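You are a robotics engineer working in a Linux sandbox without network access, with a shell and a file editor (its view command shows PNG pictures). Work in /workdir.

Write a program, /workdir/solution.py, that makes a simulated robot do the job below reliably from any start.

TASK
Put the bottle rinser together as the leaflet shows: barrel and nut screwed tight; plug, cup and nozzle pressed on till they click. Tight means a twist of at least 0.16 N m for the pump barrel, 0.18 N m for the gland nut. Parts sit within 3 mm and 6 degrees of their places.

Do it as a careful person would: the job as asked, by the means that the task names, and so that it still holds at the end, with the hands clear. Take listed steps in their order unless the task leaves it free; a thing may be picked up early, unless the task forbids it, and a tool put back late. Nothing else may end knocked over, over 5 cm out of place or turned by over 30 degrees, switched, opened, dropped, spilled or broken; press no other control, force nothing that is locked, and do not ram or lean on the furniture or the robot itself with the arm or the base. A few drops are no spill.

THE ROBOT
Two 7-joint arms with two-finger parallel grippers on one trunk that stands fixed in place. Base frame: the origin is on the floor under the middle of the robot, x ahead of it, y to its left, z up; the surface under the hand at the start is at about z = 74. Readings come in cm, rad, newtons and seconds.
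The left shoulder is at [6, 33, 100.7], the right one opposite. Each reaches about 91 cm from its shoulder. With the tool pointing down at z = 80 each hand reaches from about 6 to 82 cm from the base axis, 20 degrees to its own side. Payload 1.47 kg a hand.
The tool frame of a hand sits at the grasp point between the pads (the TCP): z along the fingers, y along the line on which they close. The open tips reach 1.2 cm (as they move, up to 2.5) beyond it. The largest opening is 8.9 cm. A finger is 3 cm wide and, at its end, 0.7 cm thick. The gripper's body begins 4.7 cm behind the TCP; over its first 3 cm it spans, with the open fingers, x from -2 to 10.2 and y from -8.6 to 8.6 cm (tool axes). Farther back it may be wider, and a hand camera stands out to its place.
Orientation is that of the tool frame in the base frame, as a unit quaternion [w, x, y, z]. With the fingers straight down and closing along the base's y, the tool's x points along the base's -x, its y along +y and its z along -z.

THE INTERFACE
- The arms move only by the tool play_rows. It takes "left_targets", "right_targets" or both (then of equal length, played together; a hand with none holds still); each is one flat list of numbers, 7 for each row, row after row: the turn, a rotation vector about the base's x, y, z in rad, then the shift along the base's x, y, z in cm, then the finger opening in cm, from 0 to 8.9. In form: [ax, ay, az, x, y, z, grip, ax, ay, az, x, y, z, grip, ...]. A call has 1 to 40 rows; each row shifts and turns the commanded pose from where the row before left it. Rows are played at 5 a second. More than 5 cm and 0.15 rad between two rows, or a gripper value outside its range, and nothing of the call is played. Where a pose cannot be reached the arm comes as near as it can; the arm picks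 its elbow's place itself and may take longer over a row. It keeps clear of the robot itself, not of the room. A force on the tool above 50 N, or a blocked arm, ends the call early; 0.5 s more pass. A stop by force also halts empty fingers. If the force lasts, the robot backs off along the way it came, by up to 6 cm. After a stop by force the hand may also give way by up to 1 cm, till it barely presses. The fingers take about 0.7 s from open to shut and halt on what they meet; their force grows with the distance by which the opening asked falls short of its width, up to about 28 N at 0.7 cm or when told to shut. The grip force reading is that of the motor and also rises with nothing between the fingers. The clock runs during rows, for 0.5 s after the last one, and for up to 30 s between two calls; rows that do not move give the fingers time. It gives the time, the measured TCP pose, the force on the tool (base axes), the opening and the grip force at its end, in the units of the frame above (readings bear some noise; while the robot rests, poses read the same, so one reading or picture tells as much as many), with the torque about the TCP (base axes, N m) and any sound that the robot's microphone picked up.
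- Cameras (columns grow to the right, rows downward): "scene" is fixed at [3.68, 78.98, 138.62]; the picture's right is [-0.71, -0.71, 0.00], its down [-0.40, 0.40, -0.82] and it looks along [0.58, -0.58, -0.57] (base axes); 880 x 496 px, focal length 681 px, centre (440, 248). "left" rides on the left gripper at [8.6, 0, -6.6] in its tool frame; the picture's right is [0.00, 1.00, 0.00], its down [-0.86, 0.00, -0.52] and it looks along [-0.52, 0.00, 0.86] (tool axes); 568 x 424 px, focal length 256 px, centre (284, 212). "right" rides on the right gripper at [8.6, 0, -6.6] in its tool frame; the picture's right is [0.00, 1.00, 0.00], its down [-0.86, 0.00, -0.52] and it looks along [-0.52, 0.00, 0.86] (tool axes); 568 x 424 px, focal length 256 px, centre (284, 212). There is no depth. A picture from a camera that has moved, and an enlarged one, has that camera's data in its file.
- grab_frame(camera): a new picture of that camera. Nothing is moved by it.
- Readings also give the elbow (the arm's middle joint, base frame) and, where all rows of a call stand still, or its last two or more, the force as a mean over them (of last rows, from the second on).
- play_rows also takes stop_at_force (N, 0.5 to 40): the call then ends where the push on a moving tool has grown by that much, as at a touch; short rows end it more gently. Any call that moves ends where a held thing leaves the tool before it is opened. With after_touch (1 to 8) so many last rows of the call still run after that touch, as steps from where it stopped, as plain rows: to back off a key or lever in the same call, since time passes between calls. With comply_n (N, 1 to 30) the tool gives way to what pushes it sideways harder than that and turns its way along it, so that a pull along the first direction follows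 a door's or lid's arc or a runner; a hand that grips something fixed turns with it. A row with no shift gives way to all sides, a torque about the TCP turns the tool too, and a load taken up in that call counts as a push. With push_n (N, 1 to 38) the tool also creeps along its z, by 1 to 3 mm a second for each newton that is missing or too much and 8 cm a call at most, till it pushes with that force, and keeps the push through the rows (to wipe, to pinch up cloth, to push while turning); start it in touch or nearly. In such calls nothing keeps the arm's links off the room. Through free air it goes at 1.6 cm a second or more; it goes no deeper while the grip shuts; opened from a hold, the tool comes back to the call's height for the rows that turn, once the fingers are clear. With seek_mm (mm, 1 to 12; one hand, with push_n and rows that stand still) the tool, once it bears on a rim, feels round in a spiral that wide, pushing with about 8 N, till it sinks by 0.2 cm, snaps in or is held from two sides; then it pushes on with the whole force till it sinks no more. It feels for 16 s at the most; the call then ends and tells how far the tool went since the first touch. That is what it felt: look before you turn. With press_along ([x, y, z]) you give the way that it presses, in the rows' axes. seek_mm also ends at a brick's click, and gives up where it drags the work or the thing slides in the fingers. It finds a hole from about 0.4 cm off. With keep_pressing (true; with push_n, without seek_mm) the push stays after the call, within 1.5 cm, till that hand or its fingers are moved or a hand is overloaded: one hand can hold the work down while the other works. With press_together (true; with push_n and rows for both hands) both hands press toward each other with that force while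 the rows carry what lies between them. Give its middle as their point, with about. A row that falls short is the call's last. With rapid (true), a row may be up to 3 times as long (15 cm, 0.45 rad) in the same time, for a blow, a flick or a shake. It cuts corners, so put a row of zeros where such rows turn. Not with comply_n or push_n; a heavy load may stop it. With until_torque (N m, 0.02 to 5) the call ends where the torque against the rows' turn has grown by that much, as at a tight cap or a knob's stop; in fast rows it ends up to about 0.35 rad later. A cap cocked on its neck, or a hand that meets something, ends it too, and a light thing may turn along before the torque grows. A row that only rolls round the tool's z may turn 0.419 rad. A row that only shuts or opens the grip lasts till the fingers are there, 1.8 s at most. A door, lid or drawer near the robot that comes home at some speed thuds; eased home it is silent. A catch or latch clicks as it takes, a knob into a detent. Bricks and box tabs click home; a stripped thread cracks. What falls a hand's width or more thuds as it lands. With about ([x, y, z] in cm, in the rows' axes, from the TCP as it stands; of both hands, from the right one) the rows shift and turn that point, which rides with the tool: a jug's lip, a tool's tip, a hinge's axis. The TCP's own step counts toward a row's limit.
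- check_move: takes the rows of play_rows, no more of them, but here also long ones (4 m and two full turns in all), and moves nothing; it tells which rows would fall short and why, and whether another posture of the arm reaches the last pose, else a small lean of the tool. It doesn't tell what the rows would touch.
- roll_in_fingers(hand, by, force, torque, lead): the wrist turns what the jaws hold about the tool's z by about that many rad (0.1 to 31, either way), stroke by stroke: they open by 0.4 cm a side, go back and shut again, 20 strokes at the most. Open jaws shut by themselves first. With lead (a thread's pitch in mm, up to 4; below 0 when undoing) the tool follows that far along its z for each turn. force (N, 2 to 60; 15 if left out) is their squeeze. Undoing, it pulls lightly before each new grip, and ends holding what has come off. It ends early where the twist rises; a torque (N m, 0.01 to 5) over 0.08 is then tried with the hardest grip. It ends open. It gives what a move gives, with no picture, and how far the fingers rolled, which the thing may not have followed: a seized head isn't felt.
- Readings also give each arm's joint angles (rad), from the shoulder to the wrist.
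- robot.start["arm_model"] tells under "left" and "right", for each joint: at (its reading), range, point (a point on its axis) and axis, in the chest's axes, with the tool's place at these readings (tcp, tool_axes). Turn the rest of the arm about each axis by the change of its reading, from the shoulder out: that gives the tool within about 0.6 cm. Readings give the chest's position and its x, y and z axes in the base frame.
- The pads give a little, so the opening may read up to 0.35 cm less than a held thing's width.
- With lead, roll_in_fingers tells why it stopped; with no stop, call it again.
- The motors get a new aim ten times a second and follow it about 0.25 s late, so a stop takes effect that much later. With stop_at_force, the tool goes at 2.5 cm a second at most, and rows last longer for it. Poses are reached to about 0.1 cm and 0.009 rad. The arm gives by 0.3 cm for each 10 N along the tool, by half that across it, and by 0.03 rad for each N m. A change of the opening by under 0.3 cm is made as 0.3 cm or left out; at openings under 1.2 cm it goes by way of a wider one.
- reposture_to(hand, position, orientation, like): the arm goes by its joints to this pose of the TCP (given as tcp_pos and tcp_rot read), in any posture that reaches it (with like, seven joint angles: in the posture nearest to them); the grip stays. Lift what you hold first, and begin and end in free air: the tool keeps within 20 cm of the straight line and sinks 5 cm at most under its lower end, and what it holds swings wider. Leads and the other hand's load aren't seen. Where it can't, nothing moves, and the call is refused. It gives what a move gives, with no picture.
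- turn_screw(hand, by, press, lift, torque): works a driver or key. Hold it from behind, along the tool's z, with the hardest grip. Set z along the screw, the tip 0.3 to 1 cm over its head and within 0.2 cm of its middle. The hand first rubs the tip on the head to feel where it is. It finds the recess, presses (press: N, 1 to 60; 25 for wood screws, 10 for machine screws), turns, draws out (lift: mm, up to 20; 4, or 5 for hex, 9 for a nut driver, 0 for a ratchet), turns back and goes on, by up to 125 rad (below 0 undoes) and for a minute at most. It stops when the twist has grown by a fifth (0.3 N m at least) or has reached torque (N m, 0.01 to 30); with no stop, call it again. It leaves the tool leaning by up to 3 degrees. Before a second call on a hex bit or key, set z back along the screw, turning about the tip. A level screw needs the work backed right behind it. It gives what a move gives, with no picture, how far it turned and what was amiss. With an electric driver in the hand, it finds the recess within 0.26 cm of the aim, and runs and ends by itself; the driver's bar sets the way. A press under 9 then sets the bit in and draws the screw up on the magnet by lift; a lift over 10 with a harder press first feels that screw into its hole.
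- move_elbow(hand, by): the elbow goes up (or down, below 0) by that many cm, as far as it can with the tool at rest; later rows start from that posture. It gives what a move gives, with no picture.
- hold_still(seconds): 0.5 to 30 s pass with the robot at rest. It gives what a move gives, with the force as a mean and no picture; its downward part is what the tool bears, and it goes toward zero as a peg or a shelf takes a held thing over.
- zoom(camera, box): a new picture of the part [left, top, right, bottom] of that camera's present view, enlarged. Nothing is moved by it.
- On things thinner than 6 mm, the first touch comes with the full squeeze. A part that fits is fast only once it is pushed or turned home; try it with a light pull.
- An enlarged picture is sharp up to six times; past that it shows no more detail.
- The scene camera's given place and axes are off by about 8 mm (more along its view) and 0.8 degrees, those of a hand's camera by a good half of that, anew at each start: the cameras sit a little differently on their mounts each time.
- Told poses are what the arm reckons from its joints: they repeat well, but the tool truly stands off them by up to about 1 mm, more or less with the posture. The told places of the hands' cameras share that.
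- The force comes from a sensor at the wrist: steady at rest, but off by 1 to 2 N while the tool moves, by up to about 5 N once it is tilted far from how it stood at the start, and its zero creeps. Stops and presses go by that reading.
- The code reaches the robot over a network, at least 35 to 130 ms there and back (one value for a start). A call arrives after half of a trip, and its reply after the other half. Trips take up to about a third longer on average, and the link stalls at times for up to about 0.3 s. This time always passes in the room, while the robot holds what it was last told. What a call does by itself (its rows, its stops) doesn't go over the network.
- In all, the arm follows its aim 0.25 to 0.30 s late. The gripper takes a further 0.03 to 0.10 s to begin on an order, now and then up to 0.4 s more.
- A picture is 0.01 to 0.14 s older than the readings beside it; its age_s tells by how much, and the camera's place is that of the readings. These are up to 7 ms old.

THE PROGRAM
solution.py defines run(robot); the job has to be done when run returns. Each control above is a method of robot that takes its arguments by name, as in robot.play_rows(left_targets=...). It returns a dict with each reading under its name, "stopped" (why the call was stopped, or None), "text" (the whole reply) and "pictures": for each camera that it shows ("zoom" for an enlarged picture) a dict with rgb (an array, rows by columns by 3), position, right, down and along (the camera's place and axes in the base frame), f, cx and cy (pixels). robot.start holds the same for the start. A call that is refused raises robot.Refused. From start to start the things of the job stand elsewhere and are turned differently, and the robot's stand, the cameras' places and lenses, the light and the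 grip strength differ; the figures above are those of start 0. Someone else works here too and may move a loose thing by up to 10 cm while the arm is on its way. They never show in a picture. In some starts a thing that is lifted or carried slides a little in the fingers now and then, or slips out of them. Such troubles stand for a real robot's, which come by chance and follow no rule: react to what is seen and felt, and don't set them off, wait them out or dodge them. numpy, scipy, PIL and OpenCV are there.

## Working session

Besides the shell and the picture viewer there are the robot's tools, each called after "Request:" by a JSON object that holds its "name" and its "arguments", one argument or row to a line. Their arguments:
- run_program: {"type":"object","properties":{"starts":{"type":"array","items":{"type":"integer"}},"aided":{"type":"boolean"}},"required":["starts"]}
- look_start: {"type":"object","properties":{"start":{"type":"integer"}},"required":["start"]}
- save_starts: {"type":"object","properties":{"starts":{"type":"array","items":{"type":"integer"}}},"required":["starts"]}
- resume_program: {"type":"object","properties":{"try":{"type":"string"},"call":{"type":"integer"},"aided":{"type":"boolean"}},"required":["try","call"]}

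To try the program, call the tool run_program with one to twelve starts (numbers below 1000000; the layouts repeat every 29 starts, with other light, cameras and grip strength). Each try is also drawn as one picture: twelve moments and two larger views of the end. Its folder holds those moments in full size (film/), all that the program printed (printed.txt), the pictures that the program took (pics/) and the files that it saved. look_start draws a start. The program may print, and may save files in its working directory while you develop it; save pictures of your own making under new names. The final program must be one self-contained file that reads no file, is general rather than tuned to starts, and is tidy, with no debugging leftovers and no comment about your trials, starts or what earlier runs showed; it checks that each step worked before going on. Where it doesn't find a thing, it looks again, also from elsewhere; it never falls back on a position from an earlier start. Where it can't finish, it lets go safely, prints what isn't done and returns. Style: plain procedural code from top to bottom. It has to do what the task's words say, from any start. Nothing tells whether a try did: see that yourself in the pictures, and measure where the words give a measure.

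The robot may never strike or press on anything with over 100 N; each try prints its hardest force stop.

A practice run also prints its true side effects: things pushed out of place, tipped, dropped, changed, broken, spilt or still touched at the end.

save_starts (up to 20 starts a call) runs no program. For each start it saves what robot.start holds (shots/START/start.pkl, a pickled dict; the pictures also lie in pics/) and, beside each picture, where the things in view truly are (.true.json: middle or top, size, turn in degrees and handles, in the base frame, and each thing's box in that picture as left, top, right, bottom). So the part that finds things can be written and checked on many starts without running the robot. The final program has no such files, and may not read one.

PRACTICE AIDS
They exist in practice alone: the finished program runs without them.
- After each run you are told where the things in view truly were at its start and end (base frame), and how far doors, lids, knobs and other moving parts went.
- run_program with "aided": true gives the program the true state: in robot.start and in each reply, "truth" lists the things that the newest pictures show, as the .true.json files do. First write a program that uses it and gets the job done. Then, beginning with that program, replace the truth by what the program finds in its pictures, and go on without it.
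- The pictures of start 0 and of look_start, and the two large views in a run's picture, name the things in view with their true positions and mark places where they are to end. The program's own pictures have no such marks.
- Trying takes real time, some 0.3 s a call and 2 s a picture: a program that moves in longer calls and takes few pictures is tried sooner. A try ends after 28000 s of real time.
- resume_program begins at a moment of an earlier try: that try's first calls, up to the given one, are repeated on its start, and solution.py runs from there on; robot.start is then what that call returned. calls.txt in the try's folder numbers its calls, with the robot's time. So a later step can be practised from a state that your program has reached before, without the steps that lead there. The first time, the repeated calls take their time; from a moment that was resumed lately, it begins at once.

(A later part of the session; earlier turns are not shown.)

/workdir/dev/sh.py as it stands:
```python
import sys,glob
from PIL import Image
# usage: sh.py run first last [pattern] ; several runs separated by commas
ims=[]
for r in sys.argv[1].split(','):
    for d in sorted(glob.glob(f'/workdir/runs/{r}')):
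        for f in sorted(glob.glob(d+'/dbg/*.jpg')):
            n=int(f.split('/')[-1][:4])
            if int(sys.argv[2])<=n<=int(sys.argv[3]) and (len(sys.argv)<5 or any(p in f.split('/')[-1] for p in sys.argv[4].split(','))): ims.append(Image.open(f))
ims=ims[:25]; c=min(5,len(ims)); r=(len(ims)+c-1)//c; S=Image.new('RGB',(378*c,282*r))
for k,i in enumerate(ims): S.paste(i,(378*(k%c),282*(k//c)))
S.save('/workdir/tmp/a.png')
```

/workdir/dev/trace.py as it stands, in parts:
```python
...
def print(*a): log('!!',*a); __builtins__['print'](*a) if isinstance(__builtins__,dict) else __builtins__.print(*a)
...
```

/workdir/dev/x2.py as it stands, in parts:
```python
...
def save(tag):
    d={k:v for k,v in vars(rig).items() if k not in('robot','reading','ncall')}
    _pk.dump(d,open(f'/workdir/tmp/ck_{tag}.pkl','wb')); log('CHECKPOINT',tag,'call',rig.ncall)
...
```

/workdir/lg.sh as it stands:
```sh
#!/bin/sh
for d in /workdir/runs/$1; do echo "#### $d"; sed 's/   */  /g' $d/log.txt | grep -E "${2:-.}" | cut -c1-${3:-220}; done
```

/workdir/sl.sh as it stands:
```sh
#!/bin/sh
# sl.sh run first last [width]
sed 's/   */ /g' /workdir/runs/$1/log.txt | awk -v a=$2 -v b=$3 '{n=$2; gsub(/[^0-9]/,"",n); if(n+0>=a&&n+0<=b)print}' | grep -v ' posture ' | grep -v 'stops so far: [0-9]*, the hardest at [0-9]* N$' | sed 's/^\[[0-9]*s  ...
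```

View /workdir/tmp/a.png

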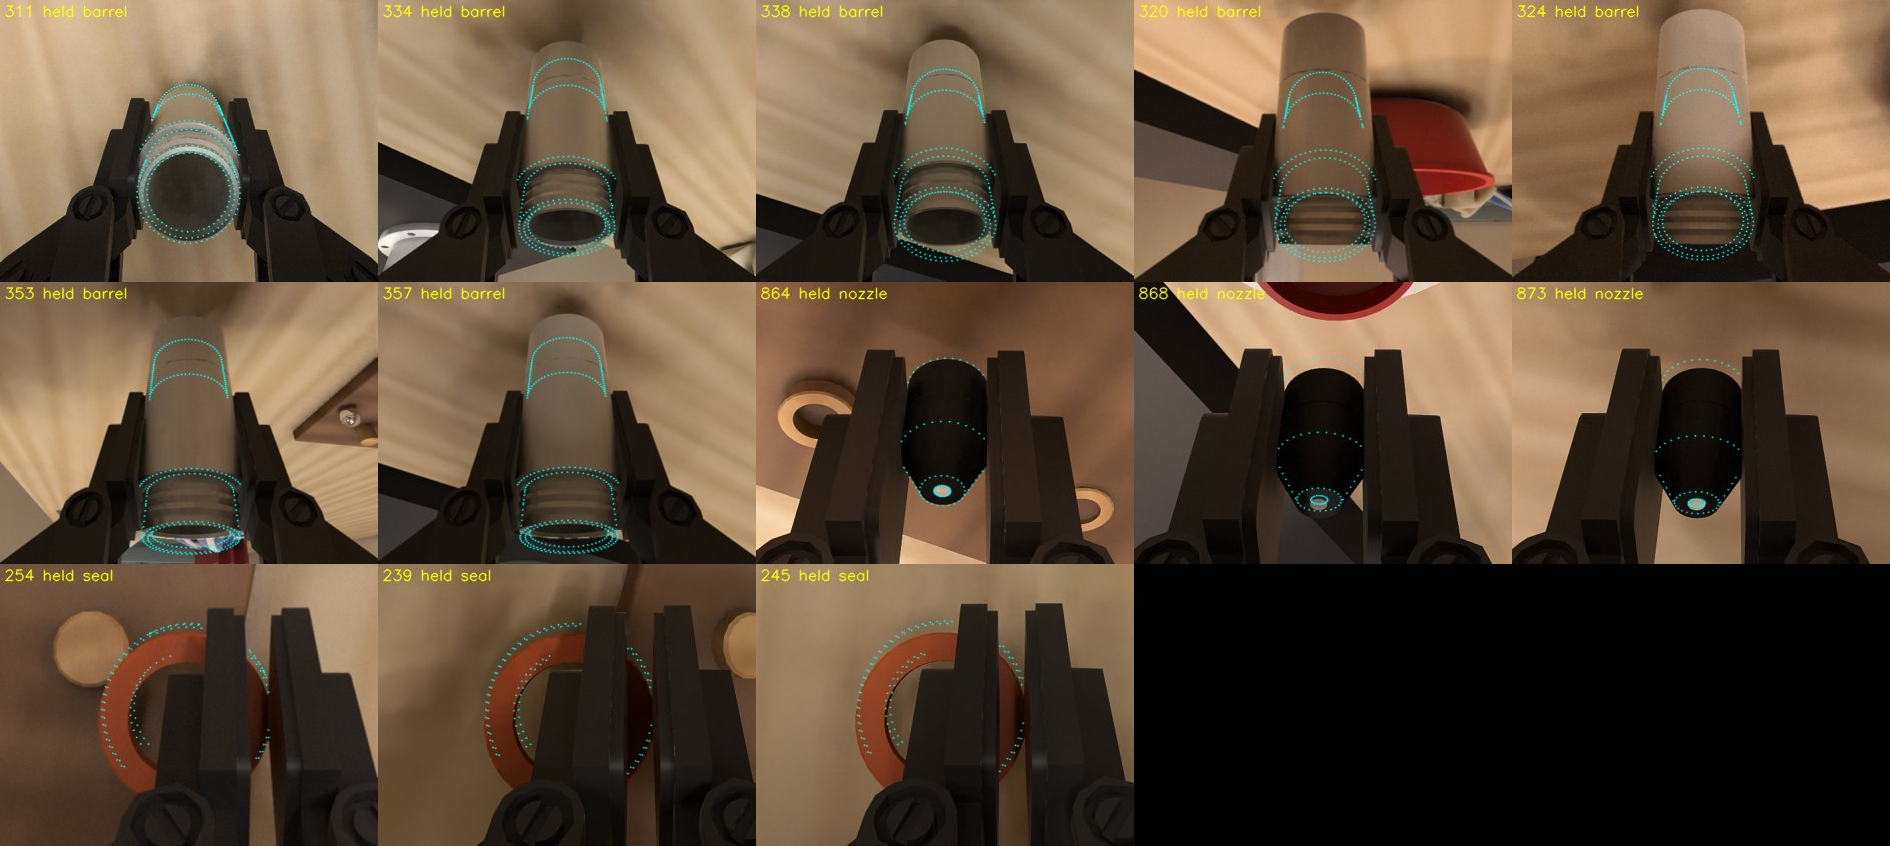

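```bash
cd /workdir && ./sl.sh 037_start3 185 236; ./sl.sh 037_start9 285 304; ./sl.sh 037_start4 262 312;  ./sl.sh 037_start4 395 452; ./sl.sh 037_start8 225 290; python3 - <<'E'
import glob
from PIL import Image
ims=[]
for r,a,b,p in (('037_start10',320,325,'look'),('037_start7',305,311,'look'),('037_start3',205,226,'look'),('037_start4',400,470,'')):
    for f in sorted(glob.glob(f'runs/{r}/dbg/*{p}*.jpg')):
        if a<=int(f.split('/')[-1][:4])<=b: ims.append(Image.open(f))
c=5; r=(len(ims)+4)//5; S=Image.new('RGB',(378*c,282*r))
for k,i in enumerate(ims): S.paste(i,(378*(k%c),282*(k//c)))
S.save('tmp/a.png'); print(len(ims))
E
```

```text
[#191] inspect strainer [-0.02 -0.02 0.80] t0.2 [0.90 0.89] true [0.0 0.0 0.8]
[#191] == press_on plug cpu 24
[#197] look plug [56.33 -4.59 75.00] t0.0 err[0.03 0.01 -0.02] tt0 scores [0.57 0.20 0.20]
[#197] take plug left pitch -0.00 lean 0 roll 0 clear 0.60 [0.00 0.00 3.50]
[#200] !! the plug is no longer where it was
[#216] look plug [53.49 -10.63 77.39] t179.6 err[-6.31 2.57 0.01] tt0 scores [0.41 0.31 0.19]
[#216] !! the fingers can't get at the plug
[#225] look plug [53.47 -10.66 77.34] t179.8 err[-6.33 2.54 -0.05] tt0 scores [0.43 0.09]
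[#225] !! the fingers can't get at the plug
[#234] look plug [53.43 -10.68 77.28] t179.4 err[-6.36 2.51 -0.10] tt0 scores [0.42 0.21 0.17]
[#234] !! the fingers can't get at the plug

[#287] inspect seal [-0.08 0.07 1.44] t0.5 [0.60 0.76] true [-0.1 0.1 1.3]
[#287] == screw_on barrel cpu 28
[#293] look barrel [70.72 1.93 75.00] t0.0 err[0.02 0.03 0.05] tt0 scores [0.85 0.29 0.14]
[#293] take barrel left pitch -0.00 lean 0 roll -0 clear 0.60 [0.60 0.00 5.64]
[#294] !! the left hand can't reach a pose
[#303] look barrel [70.72 1.96 75.00] t0.0 err[0.02 0.06 0.05] tt0 scores [0.86 0.19 0.06]
[#303] take barrel left pitch -0.00 lean 0 roll -0 clear 0.60 [0.60 0.00 5.64]
[#303] !! the left hand can't reach a pose

[#264] put down seal [39.88 19.96 74.01] t0.2 low 74.00
[#272] look seal [39.72 20.07 74.00] t0.0 err[0.02 -0.03 0.05] tt0 scores [0.85]
[#272] take seal left pitch 0.60 lean 34 roll -0 clear 0.60 [-1.43 -1.46 2.64]
[#283] held seal gap 0.6 27.1 moved [-0.01 -0.02 -0.01] 0.0deg agree [0.43 0.23]
[#288] held seal gap 0.6 27.4 moved [-0.00 0.00 -0.00] 0.0deg agree [0.44 0.28]
[#289] hover seal bowl moved [-0.15 0.00] 0.64
[#297] enter seal (0, 0) True [0.00 0.03 3.15] t0.1 F [0.2 -0.3 0.1]
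[#308] inspect seal [0.03 -0.07 1.36] t1.3 [0.47 0.56] true [0.1 -0.1 1.3]
[#308] == screw_on barrel cpu 29

[#400] look barrel [37.21 -20.22 81.03] t141.0 err[-1.00 1.58 0.41] tt0 scores [0.35 0.10 0.03]
[#400] take barrel right pitch 2.46 lean 0 roll 0 clear 0.60 [-2.36 0.00 -1.37]
[#403] !! the barrel is no longer where it was
[#418] look barrel [35.95 -20.42 74.15] t9.7 err[-0.30 -0.21 0.14] tt0 scores [0.40 0.11 0.04]
[#418] take barrel right pitch -0.00 lean 10 roll 0 clear 0.60 [0.00 0.00 5.64]
[#428] held barrel gap 3.36 28.5 moved [-0.01 -0.00 -0.01] -0.0deg agree [0.23 0.25 0.21 0.23 0.17 0.18 0.27 0.24 0.21]
[#433] held barrel gap 3.36 27.8 moved [0.01 -0.02 0.01] 0.0deg agree [0.25 0.17 0.20 0.17 0.16 0.24 0.26]
[#434] hover barrel bowl moved [0.11 -0.01] 0.56
[#447]  right {'saf': 3} [36.01 0.80 83.07]  3 touch
[#449] held barrel gap 3.36 27.4 moved [0.01 -0.02 0.03] -7.4deg agree [0.26 0.24 0.20 0.23 0.16 0.15 0.39 0.26]
[#449] enter barrel (0, 0) False [0.24 0.46 3.39] t7.5 F [0.1 -0.6 0.6]

[#229] look seal [48.73 43.39 74.70] t23.3 err[-0.07 0.09 0.02] tt23 scores [0.82]
[#229] take seal left pitch 0.60 lean 57 roll 6 clear 0.60 [-1.43 -1.46 2.64]
[#240] held seal gap 0.65 27.5 moved [0.02 -0.01 0.02] 0.0deg agree [0.67 0.19]
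[#242]  left {} [45.86 36.03 86.37]  4 the arm was blocked (arm near the robot's body)
[#242] !! the left hand was stopped:  4 the arm was blocked (arm near the robot's body)
[#248] held seal gap 0.65 27.6 moved [-0.01 0.00 -0.01] 0.0deg agree [0.69 0.26]
[#250]  left {'saf': 2.5} [40.81 18.79 76.95]  5 touch
[#253] put down seal [39.94 19.98 74.00] t0.1 low 74.00
[#261] look seal [39.89 19.87 74.00] t0.0 err[-0.01 -0.03 0.05] tt0 scores [0.93]
[#261] take seal left pitch 0.60 lean 34 roll 0 clear 0.60 [-1.43 -1.46 2.64]
[#271] held seal gap 0.65 27.4 moved [-0.07 0.01 -0.08] 0.0deg agree [0.68 0.29 0.17]
[#276] held seal gap 0.65 27.3 moved [0.00 -0.01 0.00] -0.0deg agree [0.71 0.41]
[#277] hover seal bowl moved [0.08 0.04] 0.76
[#285] enter seal (0, 0) True [0.01 0.00 3.22] t0.2 F [1.1 -0.1 1.0]

18
```

View /workdir/tmp/a.png

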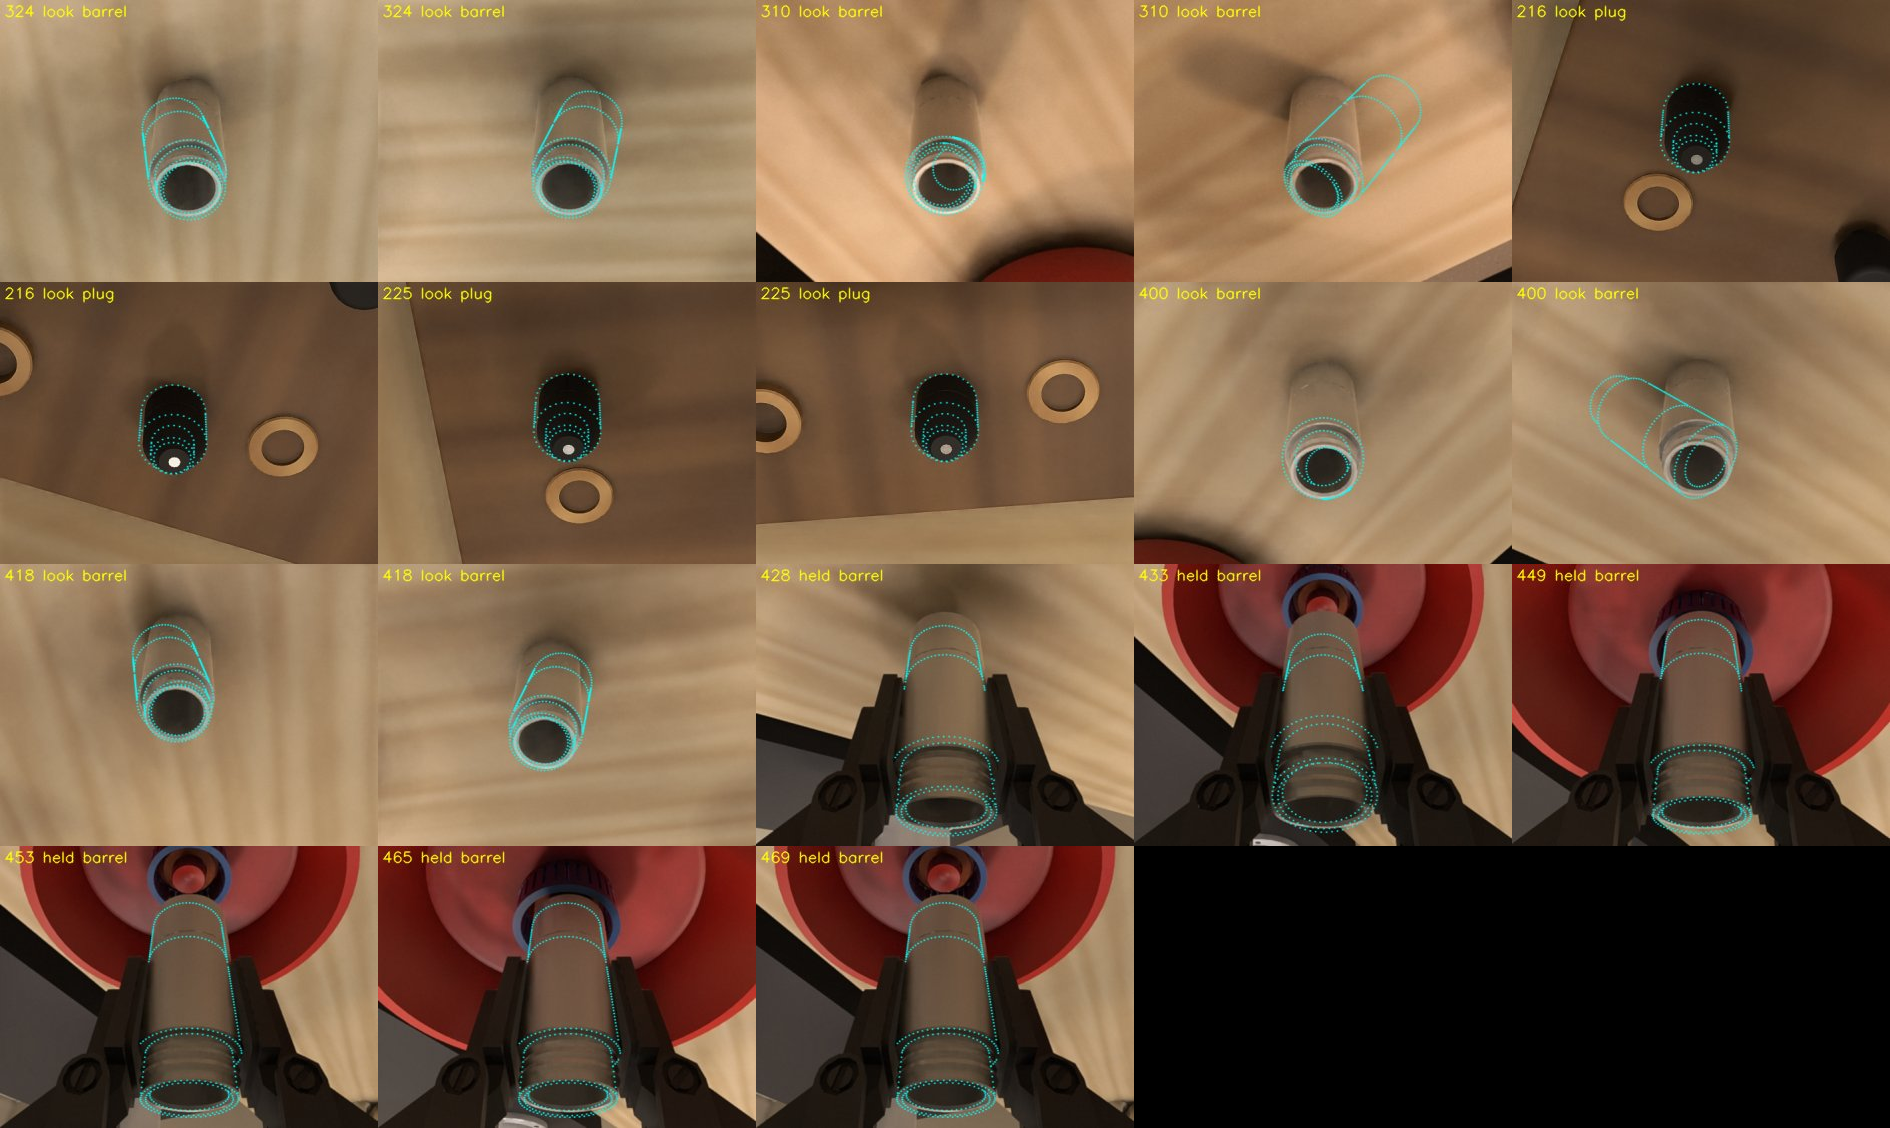

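```bash
cd /workdir && ./lg.sh '037_start*' ' parts ' 400 | cut -c1-330; ./sl.sh 037_start7 484 570 | grep -v hover; ./sl.sh 037_start5 660 745; ./sl.sh 037_start5 802 870;  ./sl.sh 037_start5 1158 1228; python3 dev/sh.py 037_start5 660 742
```

```text
#### /workdir/runs/037_start1
[87s #59]  parts 12s bowl[68 14] barrel[72 -3] grid[64 51] bush[60 -19] nut[62 -25] spring[58 -14] nozzle[58 -2] plug[59 -9] strainer[46 46] plunger[74 -9] seal[51 36] cup[73 -20] ball[66 -6] missing []
#### /workdir/runs/037_start10
[82s #58]  parts 13s bowl[62 7] strainer[45 36] seal[53 27] grid[69 31] bush[59 -17] nozzle[62 -22] spring[59 -9] cup[77 -29] plug[53 -19] nut[66 -32] plunger[74 -19] barrel[79 -8]!1.9 ball[60 -35] missing []
#### /workdir/runs/037_start11
[86s #57]  parts 14s bowl[71 19] seal[64 38] nut[56 -24] strainer[53 52] nozzle[68 -20] cup[80 -3] plug[62 -2] bush[69 -5] grid[73 53] plunger[78 -9] barrel[63 9] spring[64 -10] ball[57 -15] missing []
#### /workdir/runs/037_start12
[85s #58]  parts 12s bowl[56 18] grid[68 49] cup[78 -18] nozzle[51 -17] nut[61 -19] strainer[48 53] plug[55 -5] plunger[73 -9] barrel[73 -4] bush[66 -6] seal[55 33] spring[47 -11] ball[59 -11] missing []
[389s #263]  parts 12s seal[55 33] nut[61 -19] bush[66 -6] nozzle[51 -17] barrel[73 -4] cup[78 -18] plunger[74 -9] grid[68 49] plug[56 -14] spring[47 -11] ball[59 -11] missing []
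#### /workdir/runs/037_start3
[87s #58]  parts 13s bowl[65 12] grid[68 36] bush[64 -3] strainer[49 38] plunger[73 -14] seal[56 48] plug[56 -5] spring[51 -30] nut[58 -27] barrel[81 3] cup[81 -22] nozzle[73 38]!52.3 ball[65 -17] missing []
#### /workdir/runs/037_start4
[85s #58]  parts 13s bowl[55 4] grid[69 32] seal[50 27] spring[51 -20] strainer[48 44] bush[59 -9] nut[57 -27] plunger[74 -20] nozzle[54 -16] plug[62 -15] barrel[76 -8] cup[75 -31] ball[50 -26] missing []
#### /workdir/runs/037_start5
[86s #60]  parts 13s bowl[65 18] cup[69 1] grid[68 43] strainer[47 55] bush[61 -9] nut[64 -17] plunger[74 -9] seal[56 40] barrel[52 10] nozzle[64 -24] plug[55 -10] spring[59 -2] ball[44 -55]!42.2 missing []
[722s #511]  parts 9s cup[69 1] spring[59 -2] nut[64 -17] nozzle[64 -24] grid[68 43] plunger[74 -9] bush[61 -9] ball[44 -55]!42.3 missing []
#### /workdir/runs/037_start7
[84s #60]  parts 13s bowl[66 17] cup[76 -17] spring[66 -25] nut[66 0] nozzle[63 -7] grid[70 45] bush[53 -19] plug[62 -12] strainer[50 40] barrel[76 0] plunger[79 -9] seal[63 30] ball[56 -1] missing []
#### /workdir/runs/037_start8
[87s #60]  parts 12s bowl[69 20] cup[67 -14] barrel[69 5] bush[53 -19] nozzle[65 -5] grid[64 43] plug[59 7] plunger[73 -4] nut[58 1] strainer[44 51] seal[49 43] spring[47 6] ball[51 -10] missing []
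#### /workdir/runs/037_start9
[91s #60]  parts 13s bowl[65 22] barrel[71 2] nozzle[60 -20] grid[68 48] nut[53 -20] bush[59 3] plug[50 -3] plunger[74 -4] strainer[54 58] spring[64 -15] cup[70 -20] seal[49 40] ball[53 1] missing []
[#491] held ball gap 1.41 27.7 moved [0.00 0.00 0.00] 0.0deg agree []
[#494] held ball gap 1.41 28.0 moved [0.00 0.00 0.00] 0.0deg agree []
[#496] guide ball [-0.03 -0.04] [0.84 0.47 0.48 0.84 0.84 0.46]
[#512] align 7 0.025
[#513]  right {'saf': 3} [37.40 -0.18 85.96]  2 touch
[#514] enter ball (0, 0) False [0.01 0.05 9.48] t0.1 F [-0.1 -0.3 0.6]
[#517] held ball gap 1.41 27.9 moved [0.00 0.00 0.00] 0.0deg agree []
[#519] guide ball [-0.03 -0.05] [0.84 0.48 0.49 0.84 0.84 0.45]
[#526]  right {'saf': 3} [37.34 -0.28 85.94]  2 touch
[#527] enter ball (-0.12, 0) False [-0.07 -0.09 9.46] t0.2 F [-0.1 -0.2 0.6]
[#530] held ball gap 1.41 27.8 moved [0.00 0.00 0.00] 0.0deg agree []
[#532] guide ball [-0.02 -0.04] [0.84 0.49 0.49 0.84 0.84 0.45]
[#537]  right {'saf': 3} [37.48 -0.09 85.94]  2 touch
[#538] enter ball (0.12, 0) False [0.05 0.11 9.46] t0.2 F [-0.4 -0.3 0.6]
[#541] held ball gap 1.41 28.1 moved [0.00 0.00 0.00] 0.0deg agree []
[#543] guide ball [-0.03 -0.04] [0.84 0.49 0.48 0.84 0.84 0.46]
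[#552]  right {'saf': 3} [37.59 -0.24 85.93]  2 touch
[#553] enter ball (0, 0.12) False [0.18 -0.06 9.45] t0.2 F [-0.1 0.1 0.8]
[#556] held ball gap 1.41 27.8 moved [0.00 0.00 0.00] 0.0deg agree []
[#558] guide ball [-0.02 -0.04] [0.84 0.48 0.49 0.84 0.84 0.45]
[#563]  right {'saf': 3} [37.34 -0.12 85.93]  2 touch
[#564] enter ball (0, -0.12) True [-0.08 0.07 9.45] t0.1 F [-0.1 -0.2 0.6]
[#570] bore ball True
[#570] == drop_in spring cpu 39

[#670] inspect bush [-0.01 0.09 8.88] t0.6 [0.53 0.50] true [0.0 0.1 8.8]
[#670] == screw_on nut cpu 48
[#676] look nut [64.17 -17.31 75.06] t0.0 err[-0.03 -0.11 0.05] tt0 scores [0.62]
[#676] take nut right pitch -0.00 lean 0 roll -0 clear 0.60 [0.00 0.00 3.17]
[#686] held nut gap 4.2 27.5 moved [0.02 -0.00 0.02] -0.0deg agree [0.50 0.11 0.12 0.40 0.23]
[#690] held nut gap 4.2 28.5 moved [-0.00 -0.01 -0.00] 0.0deg agree [0.53 0.14 0.15 0.36 0.31]
[#691] hover nut bowl moved [-0.01 0.02] 0.65
[#692] guide nut [0.00 0.10] [0.60 0.33 0.47 0.60 0.45 0.34]
[#706] align 6 0.025
[#707]  right {'saf': 3} [34.66 0.48 87.07]  4 touch
[#708] enter nut (0, 0) False [-0.04 0.04 9.85] t0.2 F [-0.8 0.6 -0.2]
[#712] held nut gap 4.2 28.3 moved [-0.00 0.00 -0.00] 0.0deg agree [0.51 0.15 0.15 0.41 0.31]
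[#713] hover nut bowl moved [-0.01 -0.00] 0.67
[#714] guide nut [0.00 0.11] [0.60 0.33 0.55 0.60 0.45 0.31]
[#723]  right {'saf': 3} [34.56 0.33 87.08]  4 touch
[#724] enter nut (-0.12, 0) False [-0.08 -0.09 9.86] t0.2 F [-0.4 0.6 -0.0]
[#728] held nut gap 4.2 27.4 moved [0.00 -0.00 0.00] -0.0deg agree [0.53 0.14 0.17 0.47 0.33]
[#729] hover nut bowl moved [0.02 0.01] 0.64
[#730] guide nut [-0.01 0.11] [0.63 0.34 0.62 0.63 0.47 0.32]
[#739]  right {'saf': 3} [34.70 0.51 87.10]  4 touch
[#740] enter nut (0.12, 0) False [0.08 0.13 9.87] t0.4 F [-0.7 0.7 -0.1]
[#744] held nut gap 4.2 27.7 moved [-0.00 0.00 -0.00] 0.0deg agree [0.53 0.16 0.16 0.37 0.32]
[#745] hover nut bowl moved [0.00 -0.03] 0.67

[#802] enter nut (0.22, 0) False [0.09 0.24 9.88] t0.3 F [-0.6 0.8 0.1]
[#802] !! the nut won't go in
[#808] held nut gap 4.2 27.7 moved [0.00 0.01 0.00] 0.0deg agree [0.52 0.11 0.11 0.33 0.25]
[#810]  right {'saf': 2.5} [39.95 -20.00 77.37]  6 touch
[#814] put down nut [40.00 -19.99 74.01] t0.4 low 74.00
[#822] look nut [39.97 -19.99 74.00] t0.0 err[-0.03 -0.09 -0.01] tt0 scores [0.67]
[#822] take nut right pitch -0.00 lean 0 roll -0 clear 0.60 [0.00 0.00 3.17]
[#832] held nut gap 4.2 28.0 moved [0.00 -0.01 0.00] -0.0deg agree [0.54 0.11 0.12 0.46 0.27]
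[#836] held nut gap 4.2 28.0 moved [-0.01 0.00 -0.01] -0.0deg agree [0.58 0.18 0.16 0.37 0.35]
[#837] hover nut bowl moved [0.00 -0.02] 0.64
[#838] guide nut [0.00 0.10] [0.58 0.31 0.46 0.58 0.46 0.29]
[#852] align 6 0.039
[#853]  right {'saf': 3} [34.56 0.33 86.65]  4 touch
[#854] enter nut (0, 0) True [-0.01 -0.03 9.58] t0.1 F [-1.1 0.2 -1.9]
[#863] screwed nut [0.01 0.01 9.48] t0.1 0.66 [34.59 0.37]
[#870]  right {'until_torque': 0.08} [36.05 0.91 85.56]  20 the torque grew by the amount asked

[#1158] held nozzle gap 1.68 27.9 moved [-0.02 -0.01 -0.02] -0.0deg agree [0.65 0.06 0.06 0.27 0.28]
[#1162] held nozzle gap 1.68 28.4 moved [0.03 0.00 0.03] -0.0deg agree [0.28 0.07 0.10 0.28 0.27 0.33]
[#1163] hover nozzle bowl moved [0.11 0.02] 0.44
[#1164] guide nozzle [-0.06 0.01] [0.56 0.38 0.35 0.56 0.56 0.32]
[#1177]  right {'saf': 3} [34.73 0.66 94.16]  5 touch
[#1178] enter nozzle (0, 0) False [-0.00 0.02 17.10] t0.1 F [-0.6 0.8 0.8]
[#1182] held nozzle gap 1.68 28.0 moved [0.04 0.00 0.04] 0.0deg agree [0.60 0.06 0.10 0.63 0.39 0.55]
[#1183] hover nozzle bowl moved [0.03 0.09] 0.36
[#1184] guide nozzle [-0.08 -0.07] [0.56 0.32 0.37 0.33 0.56 0.54]
[#1193]  right {'saf': 3} [34.74 0.49 94.19]  5 touch
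[#1194] enter nozzle (-0.12, 0) True [0.01 -0.08 17.08] t0.4 F [-0.8 1.1 0.8]
[#1197]  right {'push_n': 17} [34.73 0.46 93.30] heard: snap
[#1204] press True -0.84
[#1216] inspect nozzle None [0.29 0.28] true [0.1 0.0 16.1]
[#1216] !! the nozzle clicked but isn't seen in its seat
[#1227] inspect nozzle [0.01 -0.00 16.04] t1.9 [0.59 0.54] true [0.1 0.0 16.1]
[#1227] == park right cpu 62
[#1228] !! The rinser is together.
[#1228] END cpu 62
```

View /workdir/tmp/a.png

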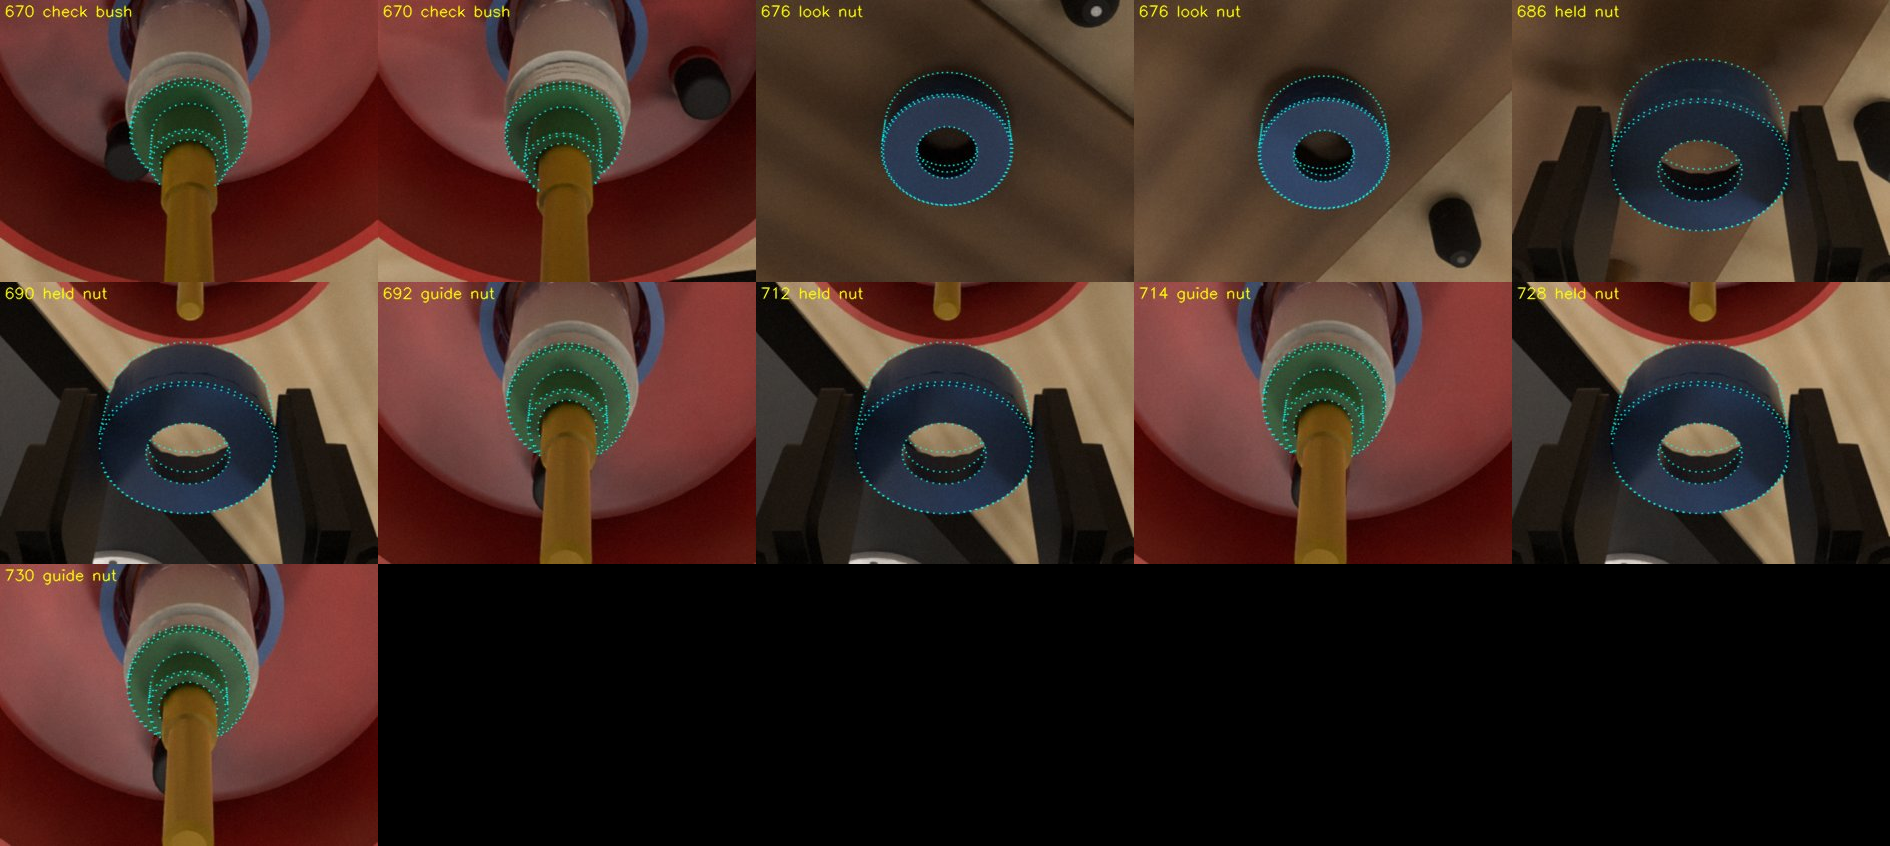

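```bash
cd /workdir && awk '{n=$2; gsub(/[^0-9]/,"",n); if(n+0>=505&&n+0<=530)print}' runs/037_start11/log.txt | cut -c1-200; awk '{n=$2; gsub(/[^0-9]/,"",n); if(n+0>=600&&n+0<=625)print}' runs/037_start7/log.txt | cut -c1-200; sed -n '520,524p' runs/037_start11/calls.txt | cut -c1-300;  sed -n '611,615p' runs/037_start7/calls.txt | cut -c1-300; ./lg.sh '037_start*' 'held seal|inspect seal|enter seal' 110; cat dev/lib.py tmp/p1.py
```

```text
[748s #508]   enter spring (0, 0) True [0.01 0.00 6.43] t0.1 F [0.2 -0.1 0.2]
[756s #514]   bore spring True
[756s #514] == lay_in plunger cpu 35
[769s #520]   look plunger [78.58 -9.15 75.00] t0.0 err[-0.02 0.05 0.04] tt0 scores [0.70]
[769s #520]   take plunger right pitch 0.25 lean 14 roll -0 clear 0.60 [-1.93 0.00 8.44]
[772s #521]        play_rows right {} [77.04 -14.40 90.31] right hand out of reach, approached as far as the arm can: row 9 (row 9: the arm is stretched; short by 0.7 cm and 0.122 rad)
[772s #522]        play_rows right {} [76.97 -14.51 91.43] right hand out of reach, approached as far as the arm can: row 1 (row 1: the arm is stretched; short by 1.2 cm and 0.0 rad)
[772s #523] !! it found no way there; nothing moved
[862s #605]   bore spring True
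[862s #605] == lay_in plunger cpu 39
[874s #609]       posture right [0.4 1.1 -0.8 0.9 1.2 1.4 1.5] planned [0.1 0.9 0.0 0.9 0.4 1.2 1.7] off [-0.00 0.00 0.00 -0.12 -0.07 -0.08]
[875s #611]   look plunger [78.47 -9.01 75.00] t0.0 err[-0.03 -0.01 0.04] tt0 scores [0.72]
[875s #611]   take plunger right pitch 0.25 lean 14 roll 0 clear 0.60 [-1.93 0.00 8.44]
[878s #612]        play_rows right {} [77.49 -14.54 89.62] right hand out of reach, approached as far as the arm can: row 11 (row 11: the arm is stretched; short by 0.6 cm and 0.105 rad)
[879s #613]        play_rows right {} [77.25 -14.60 90.58] right hand out of reach, approached as far as the arm can: row 1 (row 1: the arm is stretched; short by 1.1 cm and 0.0 rad)
[879s #614] !! it found no way there; nothing moved
[895s #623]   look plunger [78.46 -9.02 75.00] t0.0 err[-0.04 -0.02 0.04] tt0 scores [0.73]
[895s #623]   take plunger right pitch 0.25 lean 14 roll -0 clear 0.60 [-1.93 0.00 8.44]
520 768.9 s zoom
521 771.6 s play_rows
522 772.4 s play_rows
523 774.0 s hold_still
524 774.8 s play_rows
611 874.8 s zoom
612 878.4 s play_rows
613 879.2 s play_rows
614 880.8 s hold_still
615 881.6 s play_rows
#### /workdir/runs/037_start1
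[380s #246]  held seal gap 0.58 26.7 moved [-0.00 -0.00 -0.00] 0.0deg agree [0.49 0.24]
[387s #251]  held seal gap 0.58 26.6 moved [-0.00 -0.00 -0.00] 0.0deg agree [0.60 0.38]
[403s #266]  enter seal (0, 0) True [-0.03 0.03 3.23] t0.1 F [0.2 -0.0 0.0]
[430s #279]  inspect seal [0.06 -0.08 1.41] t0.2 [0.80 0.78] true [0.0 -0.1 1.3]
#### /workdir/runs/037_start10
[369s #262]  held seal gap 0.63 27.6 moved [-0.02 0.00 -0.02] 0.0deg agree [0.53 0.26]
[376s #267]  held seal gap 0.61 27.5 moved [-0.03 -0.03 -0.02] 0.0deg agree [0.73 0.37]
[387s #278]  enter seal (0, 0) True [-0.01 0.04 3.19] t0.2 F [-1.4 -1.2 1.8]
[400s #289]  inspect seal [-0.00 -0.00 1.44] t0.2 [0.78 0.74] true [0.0 0.0 1.3]
#### /workdir/runs/037_start11
[371s #254]  held seal gap 0.55 26.5 moved [-0.04 0.01 -0.04] 0.0deg agree [0.63 0.56 0.40]
[379s #259]  held seal gap 0.55 26.5 moved [-0.03 -0.02 -0.03] 0.0deg agree [0.75 0.45]
[395s #274]  enter seal (0, 0) True [-0.02 -0.03 3.18] t0.2 F [-0.4 0.1 0.9]
[407s #285]  inspect seal [0.09 0.05 1.42] t1.5 [0.68 0.71] true [0.1 0.0 1.3]
#### /workdir/runs/037_start12
[492s #333]  held seal gap 0.59 26.8 moved [-0.02 0.04 -0.02] 0.0deg agree [0.67 0.44 0.22]
[498s #338]  held seal gap 0.59 27.0 moved [0.00 0.00 0.00] 0.0deg agree [0.76 0.35]
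[506s #345]  enter seal (0, 0) True [-0.01 0.01 3.29] t0.2 F [0.3 0.0 0.3]
[517s #356]  inspect seal [0.06 -0.05 1.37] t0.6 [0.68 0.72] true [0.0 -0.1 1.3]
#### /workdir/runs/037_start3
#### /workdir/runs/037_start4
[375s #254]  held seal gap 0.6 27.0 moved [0.00 0.00 0.00] 0.0deg agree [0.16 0.12 0.11]
[392s #260]  held seal gap 0.6 27.5 moved [-0.03 0.00 -0.03] 0.0deg agree [0.29 0.17 0.12]
[422s #283]  held seal gap 0.6 27.1 moved [-0.01 -0.02 -0.01] 0.0deg agree [0.43 0.23]
[429s #288]  held seal gap 0.6 27.4 moved [-0.00 0.00 -0.00] 0.0deg agree [0.44 0.28]
[438s #297]  enter seal (0, 0) True [0.00 0.03 3.15] t0.1 F [0.2 -0.3 0.1]
[450s #308]  inspect seal [0.03 -0.07 1.36] t1.3 [0.47 0.56] true [0.1 -0.1 1.3]
#### /workdir/runs/037_start5
[362s #251]  held seal gap 0.59 27.1 moved [0.01 -0.02 0.01] 0.0deg agree [0.73 0.23]
[370s #256]  held seal gap 0.59 26.2 moved [-0.00 -0.00 -0.00] 0.0deg agree [0.79 0.33]
[382s #267]  enter seal (0, 0) True [-0.01 0.02 3.16] t0.3 F [-0.2 0.2 -0.2]
[394s #278]  inspect seal [-0.02 0.02 1.43] t0.4 [0.73 0.72] true [0.0 0.0 1.3]
#### /workdir/runs/037_start7
[356s #247]  held seal gap 0.57 27.0 moved [-0.04 0.00 -0.04] 0.0deg agree [0.42 0.09]
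[363s #252]  held seal gap 0.57 26.9 moved [-0.06 -0.00 -0.05] 0.0deg agree [0.66 0.39 0.27]
[377s #265]  enter seal (0, 0) True [0.01 0.03 3.19] t0.2 F [0.1 0.4 -0.6]
[388s #276]  inspect seal [0.04 -0.09 1.42] t1.2 [0.55 0.64] true [0.0 -0.1 1.3]
#### /workdir/runs/037_start8
[353s #240]  held seal gap 0.65 27.5 moved [0.02 -0.01 0.02] 0.0deg agree [0.67 0.19]
[368s #248]  held seal gap 0.65 27.6 moved [-0.01 0.00 -0.01] 0.0deg agree [0.69 0.26]
[399s #271]  held seal gap 0.65 27.4 moved [-0.07 0.01 -0.08] 0.0deg agree [0.68 0.29 0.17]
[407s #276]  held seal gap 0.65 27.3 moved [0.00 -0.01 0.00] -0.0deg agree [0.71 0.41]
[417s #285]  enter seal (0, 0) True [0.01 0.00 3.22] t0.2 F [1.1 -0.1 1.0]
[429s #296]  inspect seal [-0.03 -0.09 1.40] t1.4 [0.69 0.66] true [0.0 -0.1 1.3]
#### /workdir/runs/037_start9
[361s #239]  held seal gap 0.59 25.7 moved [0.00 0.00 0.00] 0.0deg agree [0.18 0.17 0.12]
[374s #245]  held seal gap 0.59 25.6 moved [0.00 0.00 0.00] 0.0deg agree [0.17 0.17 0.17]
[399s #264]  held seal gap 0.55 24.6 moved [-0.02 0.00 -0.02] 0.0deg agree [0.70 0.32]
[406s #269]  held seal gap 0.55 24.9 moved [-0.01 -0.00 -0.00] -0.0deg agree [0.68 0.40]
[414s #276]  enter seal (0, 0) True [-0.02 0.01 3.18] t0.3 F [0.3 0.8 -0.8]
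[431s #287]  inspect seal [-0.08 0.07 1.44] t0.5 [0.60 0.76] true [-0.1 0.1 1.3]
import sys,glob,json,pickle
for f in sorted(x[9:] for x in glob.glob('/workdir/src/*.py'))+['dev/tools.py']: exec(compile(open('/workdir/'+f).read(),f,'exec'))
NAMES={'rinser bowl':'bowl','strainer ring':'strainer','seal ring':'seal','valve ball':'ball','spring':'spring','plunger':'plunger','guide bush':'bush','drip grid':'grid','drain plug':'plug','pump barrel':'barrel','gland nut':'nut','bottle cup':'cup','spray nozzle':'nozzle'}
STARTS=(0,1,2,3,5,6,7,8,9,10,11,12,13,15)
def dataset(s,calibrated=True):
    d=pickle.load(open(f'/workdir/data/sv/{s}.pkl','rb'))
    D=SimpleNamespace(s=s,wide=[SimpleNamespace(**v) for v in d['views']],close={n:[SimpleNamespace(**v) for v in vs] for n,vs in d['close'].items()},truth={NAMES.get(k,k):t for k,t in d['truth'].items()},mount=d['mount'],start=d['start'],pictures=d['pictures'])
    if calibrated:
        D.mount=pickle.load(open(f'/workdir/data/sv/m{s}.pkl','rb'))
        for v in D.wide+sum(D.close.values(),[]): v.camera=v.tool@D.mount[v.hand]
    D.upright={n:frame([*t['centre'][:2],t['foot_top_z'][0]]) for n,t in D.truth.items() if n in SECTIONS and t['tilt']==0}
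    return D
import gzip
def restore(run,step):
    vars(rig).update(pickle.load(gzip.open(f'/workdir/runs/{run}/ck_{step}.pkl')))
def views_in(path): return [SimpleNamespace(**v) for v in pickle.load(open(path,'rb'))]
exec(open('/workdir/dev/lib.py').read())
import time
def setup(s):
    D=dataset(s); st=dict(D.start); st['pictures']=D.pictures
    begin(SimpleNamespace(start=st)); rig.mount=D.mount
    rig.boards,rig.leaflet,rig.ground=pickle.load(open(f'/workdir/data/sv/f{s}.pkl','rb')); rig.loose=pickle.load(open(f'/workdir/data/sv/p{s}.pkl','rb'))
    for n,vs in D.close.items():
        if n!='ball' and D.truth[n]['tilt']>2: rig.loose[n]=locate(n,vs)[0][1]
        elif n in D.upright: rig.loose[n]=D.upright[n]
    rig.loose['ball']=frame(np.array(D.truth['ball']['centre'])-0.7*UP)
    return D
def desc(h,held,t): return f'{h[0]} b{pitch_of(held):.2f} lean{np.degrees(np.arccos(-t[2,2].clip(-1,1))):.0f} roll{np.degrees(t[2,1]):.0f} cl{clearance(t,openings_for(n)[0],obstacles(n)):.2f}'
if __name__=='__main__':
  for s in list(map(int,sys.argv[1:])) or STARTS:
    D=setup(s); out=[]
    for n,_ in STEPS:
        t0=time.time(); pose=rig.loose[n]; h,_=two_looks(n,pose); t1=time.time(); rig.working=h
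        g=next(grasps_of(n,pose,fitting_holds(n)),None)
        if g: 
            if tilt_of(pose)>0.05 or abs(pitch_of(g[1]))>0.01 and n!='grid' or time.time()-t1>1: out.append(f'{n}: direct {desc(*g)} {time.time()-t1:.1f}s')
        else:
            p=plan_standing(n,pose); k='STAND'
            if not p: p=plan_laying(n,pose); k='LAY'
            out.append(f'{n}({np.degrees(tilt_of(pose)):.0f}): '+(f'{k} {desc(*p[:3])} -> {p[3][:2,3].round()} lean{np.degrees(np.arccos(-p[3][2,2].clip(-1,1))):.0f}' if p else 'NONE')+f' {time.time()-t1:.1f}s')
        del rig.loose[n]
        if n=='bowl': rig.bowl=frame([37,1,74]); rig.fitted[n]=np.zeros(3); rig.drain=heading(0)*5.39
        else: rig.fitted[n]=seat_guesses(n)[0][:3,3]
    print(s,f'look {t1-t0:.1f}s',' | '.join(out),flush=True)
```

```bash
cd /workdir && for d in runs/034_start* runs/037_start*; do grep -E "take |left the tool|not held|no longer|not seen between" $d/log.txt | grep -v '!! the .* hand was stopped' | awk -v d=${d##*/} '/ take /{n=$4; next} {gsub(/  +/," "); print d, n, substr($0,1,150)}' | grep -v "barrel is not seen"; done | sed 's/play_rows//; s/stopped: stopped in//; s/(left hand)//; s/(right hand)//'| cut -c1-140
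```

```text
034_start1 bowl [142s #73]  left {} [68.54 14.34 80.72] stopped in row 4 : the held thing left the tool
034_start1 bowl [211s #122]  left {} [68.51 14.37 80.70] stopped in row 4 : the held thing left the tool
034_start1 seal [522s #347] !! the seal is not seen between the fingers
034_start1 seal [594s #402] !! the seal is not seen between the fingers
034_start1 seal [654s #452] !! the seal is not seen between the fingers
034_start1 seal [724s #503] !! the seal is not seen between the fingers
034_start1 seal [792s #553] !! the seal is not seen between the fingers
034_start1 cup [1730s #1208]  right {} [72.81 -20.15 82.20] stopped in row 4 : the held thing left the tool
034_start10 seal [363s #238]  left {} [53.18 26.56 79.85] stopped in row 4 : the held thing left the tool
034_start10 seal [422s #287]  left {} [53.12 26.41 79.77] stopped in row 4 : the held thing left the tool
034_start10 seal [486s #336]  left {} [53.12 26.34 79.70] stopped in row 4 : the held thing left the tool
034_start10 seal [548s #385]  left {} [53.08 26.29 79.01] stopped in row 3 : the held thing left the tool
034_start10 seal [609s #433]  left {} [53.12 26.50 79.87] stopped in row 4 : the held thing left the tool
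034_start10 seal [672s #482]  left {} [53.06 26.44 79.00] stopped in row 3 : the held thing left the tool
034_start11 grid [1127s #768]  left {} [65.10 42.06 95.86] heard: thud | stopped in row 10 : the held thing left the tool
034_start11 cup [1368s #937] !! the cup is no longer where it was
034_start12 barrel [485s #331] !! the barrel is no longer where it was
034_start12 grid [1258s #881]  left {} [34.28 29.87 89.17] stopped in row 4 : the held thing left the tool
034_start12 grid [1401s #1001]  left {} [37.33 30.18 90.26] stopped in row 5 : the held thing left the tool
034_start2 plug [316s #182] !! the plug is no longer where it was
034_start2 plug [338s #194] !! the plug is no longer where it was
034_start2 seal [508s #310] !! the seal is not seen between the fingers
034_start3 plug [614s #390] !! the plug is no longer where it was
034_start5 seal [389s #252] !! the seal is not seen between the fingers
034_start5 barrel [517s #357] !! the barrel is no longer where it was
034_start7 seal [390s #262] !! the seal is not seen between the fingers
034_start8 seal [384s #247] !! the seal is not seen between the fingers
037_start1 nozzle [1319s #868] !! the nozzle is not seen between the fingers
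037_start11 bowl [123s #71]  left {} [70.89 19.13 80.67] stopped in row 4 : the held thing left the tool
037_start11 spring [704s #472]  right {} [63.59 -9.81 82.96] stopped in row 4 : the held thing left the tool
037_start12 strainer [254s #148]  left {} [37.41 17.11 86.70] stopped in row 14 : the held thing left the tool
037_start12 plug [332s #211] !! the plug is no longer where it was
037_start3 bowl [125s #74]  left {} [64.69 12.38 87.21] stopped in row 3 : the held thing left the tool
037_start3 plug [308s #200] !! the plug is no longer where it was
037_start4 seal [375s #254] !! the seal is not seen between the fingers
037_start4 seal [393s #261]  left {'stop_at_force': 3} [40.69 18.69 77.64] stopped in row 4 : the held thing left the tool
037_start4 barrel [596s #403] !! the barrel is no longer where it was
037_start9 seal [361s #239] !! the seal is not seen between the fingers
```

```bash
cd /workdir && ls runs/037_start10/pics | wc -l; ls runs/037_start10/pics | sed -n '200,206p'; f=$(ls runs/037_start10/pics/*.json | sed -n '100p'); echo $f; cat $f; sed -n '318,326p' runs/037_start10/calls.txt; ls runs/037_start10; cat dev/ed.py
```

```text
392
434_zoom.png
435_zoom.json
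435_zoom.png
447_zoom.json
447_zoom.png
448_zoom.json
448_zoom.png
runs/037_start10/pics/434_zoom.json
{"position": [27.49, 3.24, 88.72], "right": [0.2922, 0.9563, 0.0004], "down": [0.82, -0.2508, 0.5144], "along": [0.4921, -0.15, -0.8576], "f": 299.2, "cx": 283.1, "cy": 183.9, "age_s": 0.046}318 454.7 s play_rows
319 456.3 s play_rows
320 457.4 s hold_still
321 457.4 s zoom
322 460.4 s play_rows
323 461.5 s hold_still
324 461.5 s zoom
325 464.6 s play_rows
326 465.6 s hold_still
bore_ball_489.pkl
bore_spring_526.pkl
calls.txt
ck_ball.pkl
ck_barrel.pkl
ck_bowl.pkl
ck_bush.pkl
ck_cup.pkl
ck_grid.pkl
ck_nozzle.pkl
ck_nut.pkl
ck_plug.pkl
ck_plunger.pkl
ck_seal.pkl
ck_spring.pkl
ck_strainer.pkl
dbg
film
film.png
log.txt
pics
printed.txt
solution.py
import glob
def sub(k,a,b,n=1):
    f,=glob.glob(f'/workdir/src/{k}_*.py'); s=open(f).read(); assert a in s,(f,a); open(f,'w').write(s.replace(a,b) if n==0 else s.replace(a,b,n))
def func(k,name,new):
    f,=glob.glob(f'/workdir/src/{k}_*.py'); s=open(f).read(); a=s.index(f'def {name}('); b=s.find('\n\n\n',a); b=len(s)-1 if b<0 else b
    new=new.strip('\n'); open(f,'w').write(s[:a]+new+s[b:] if new else s[:a]+s[b+3:])
```

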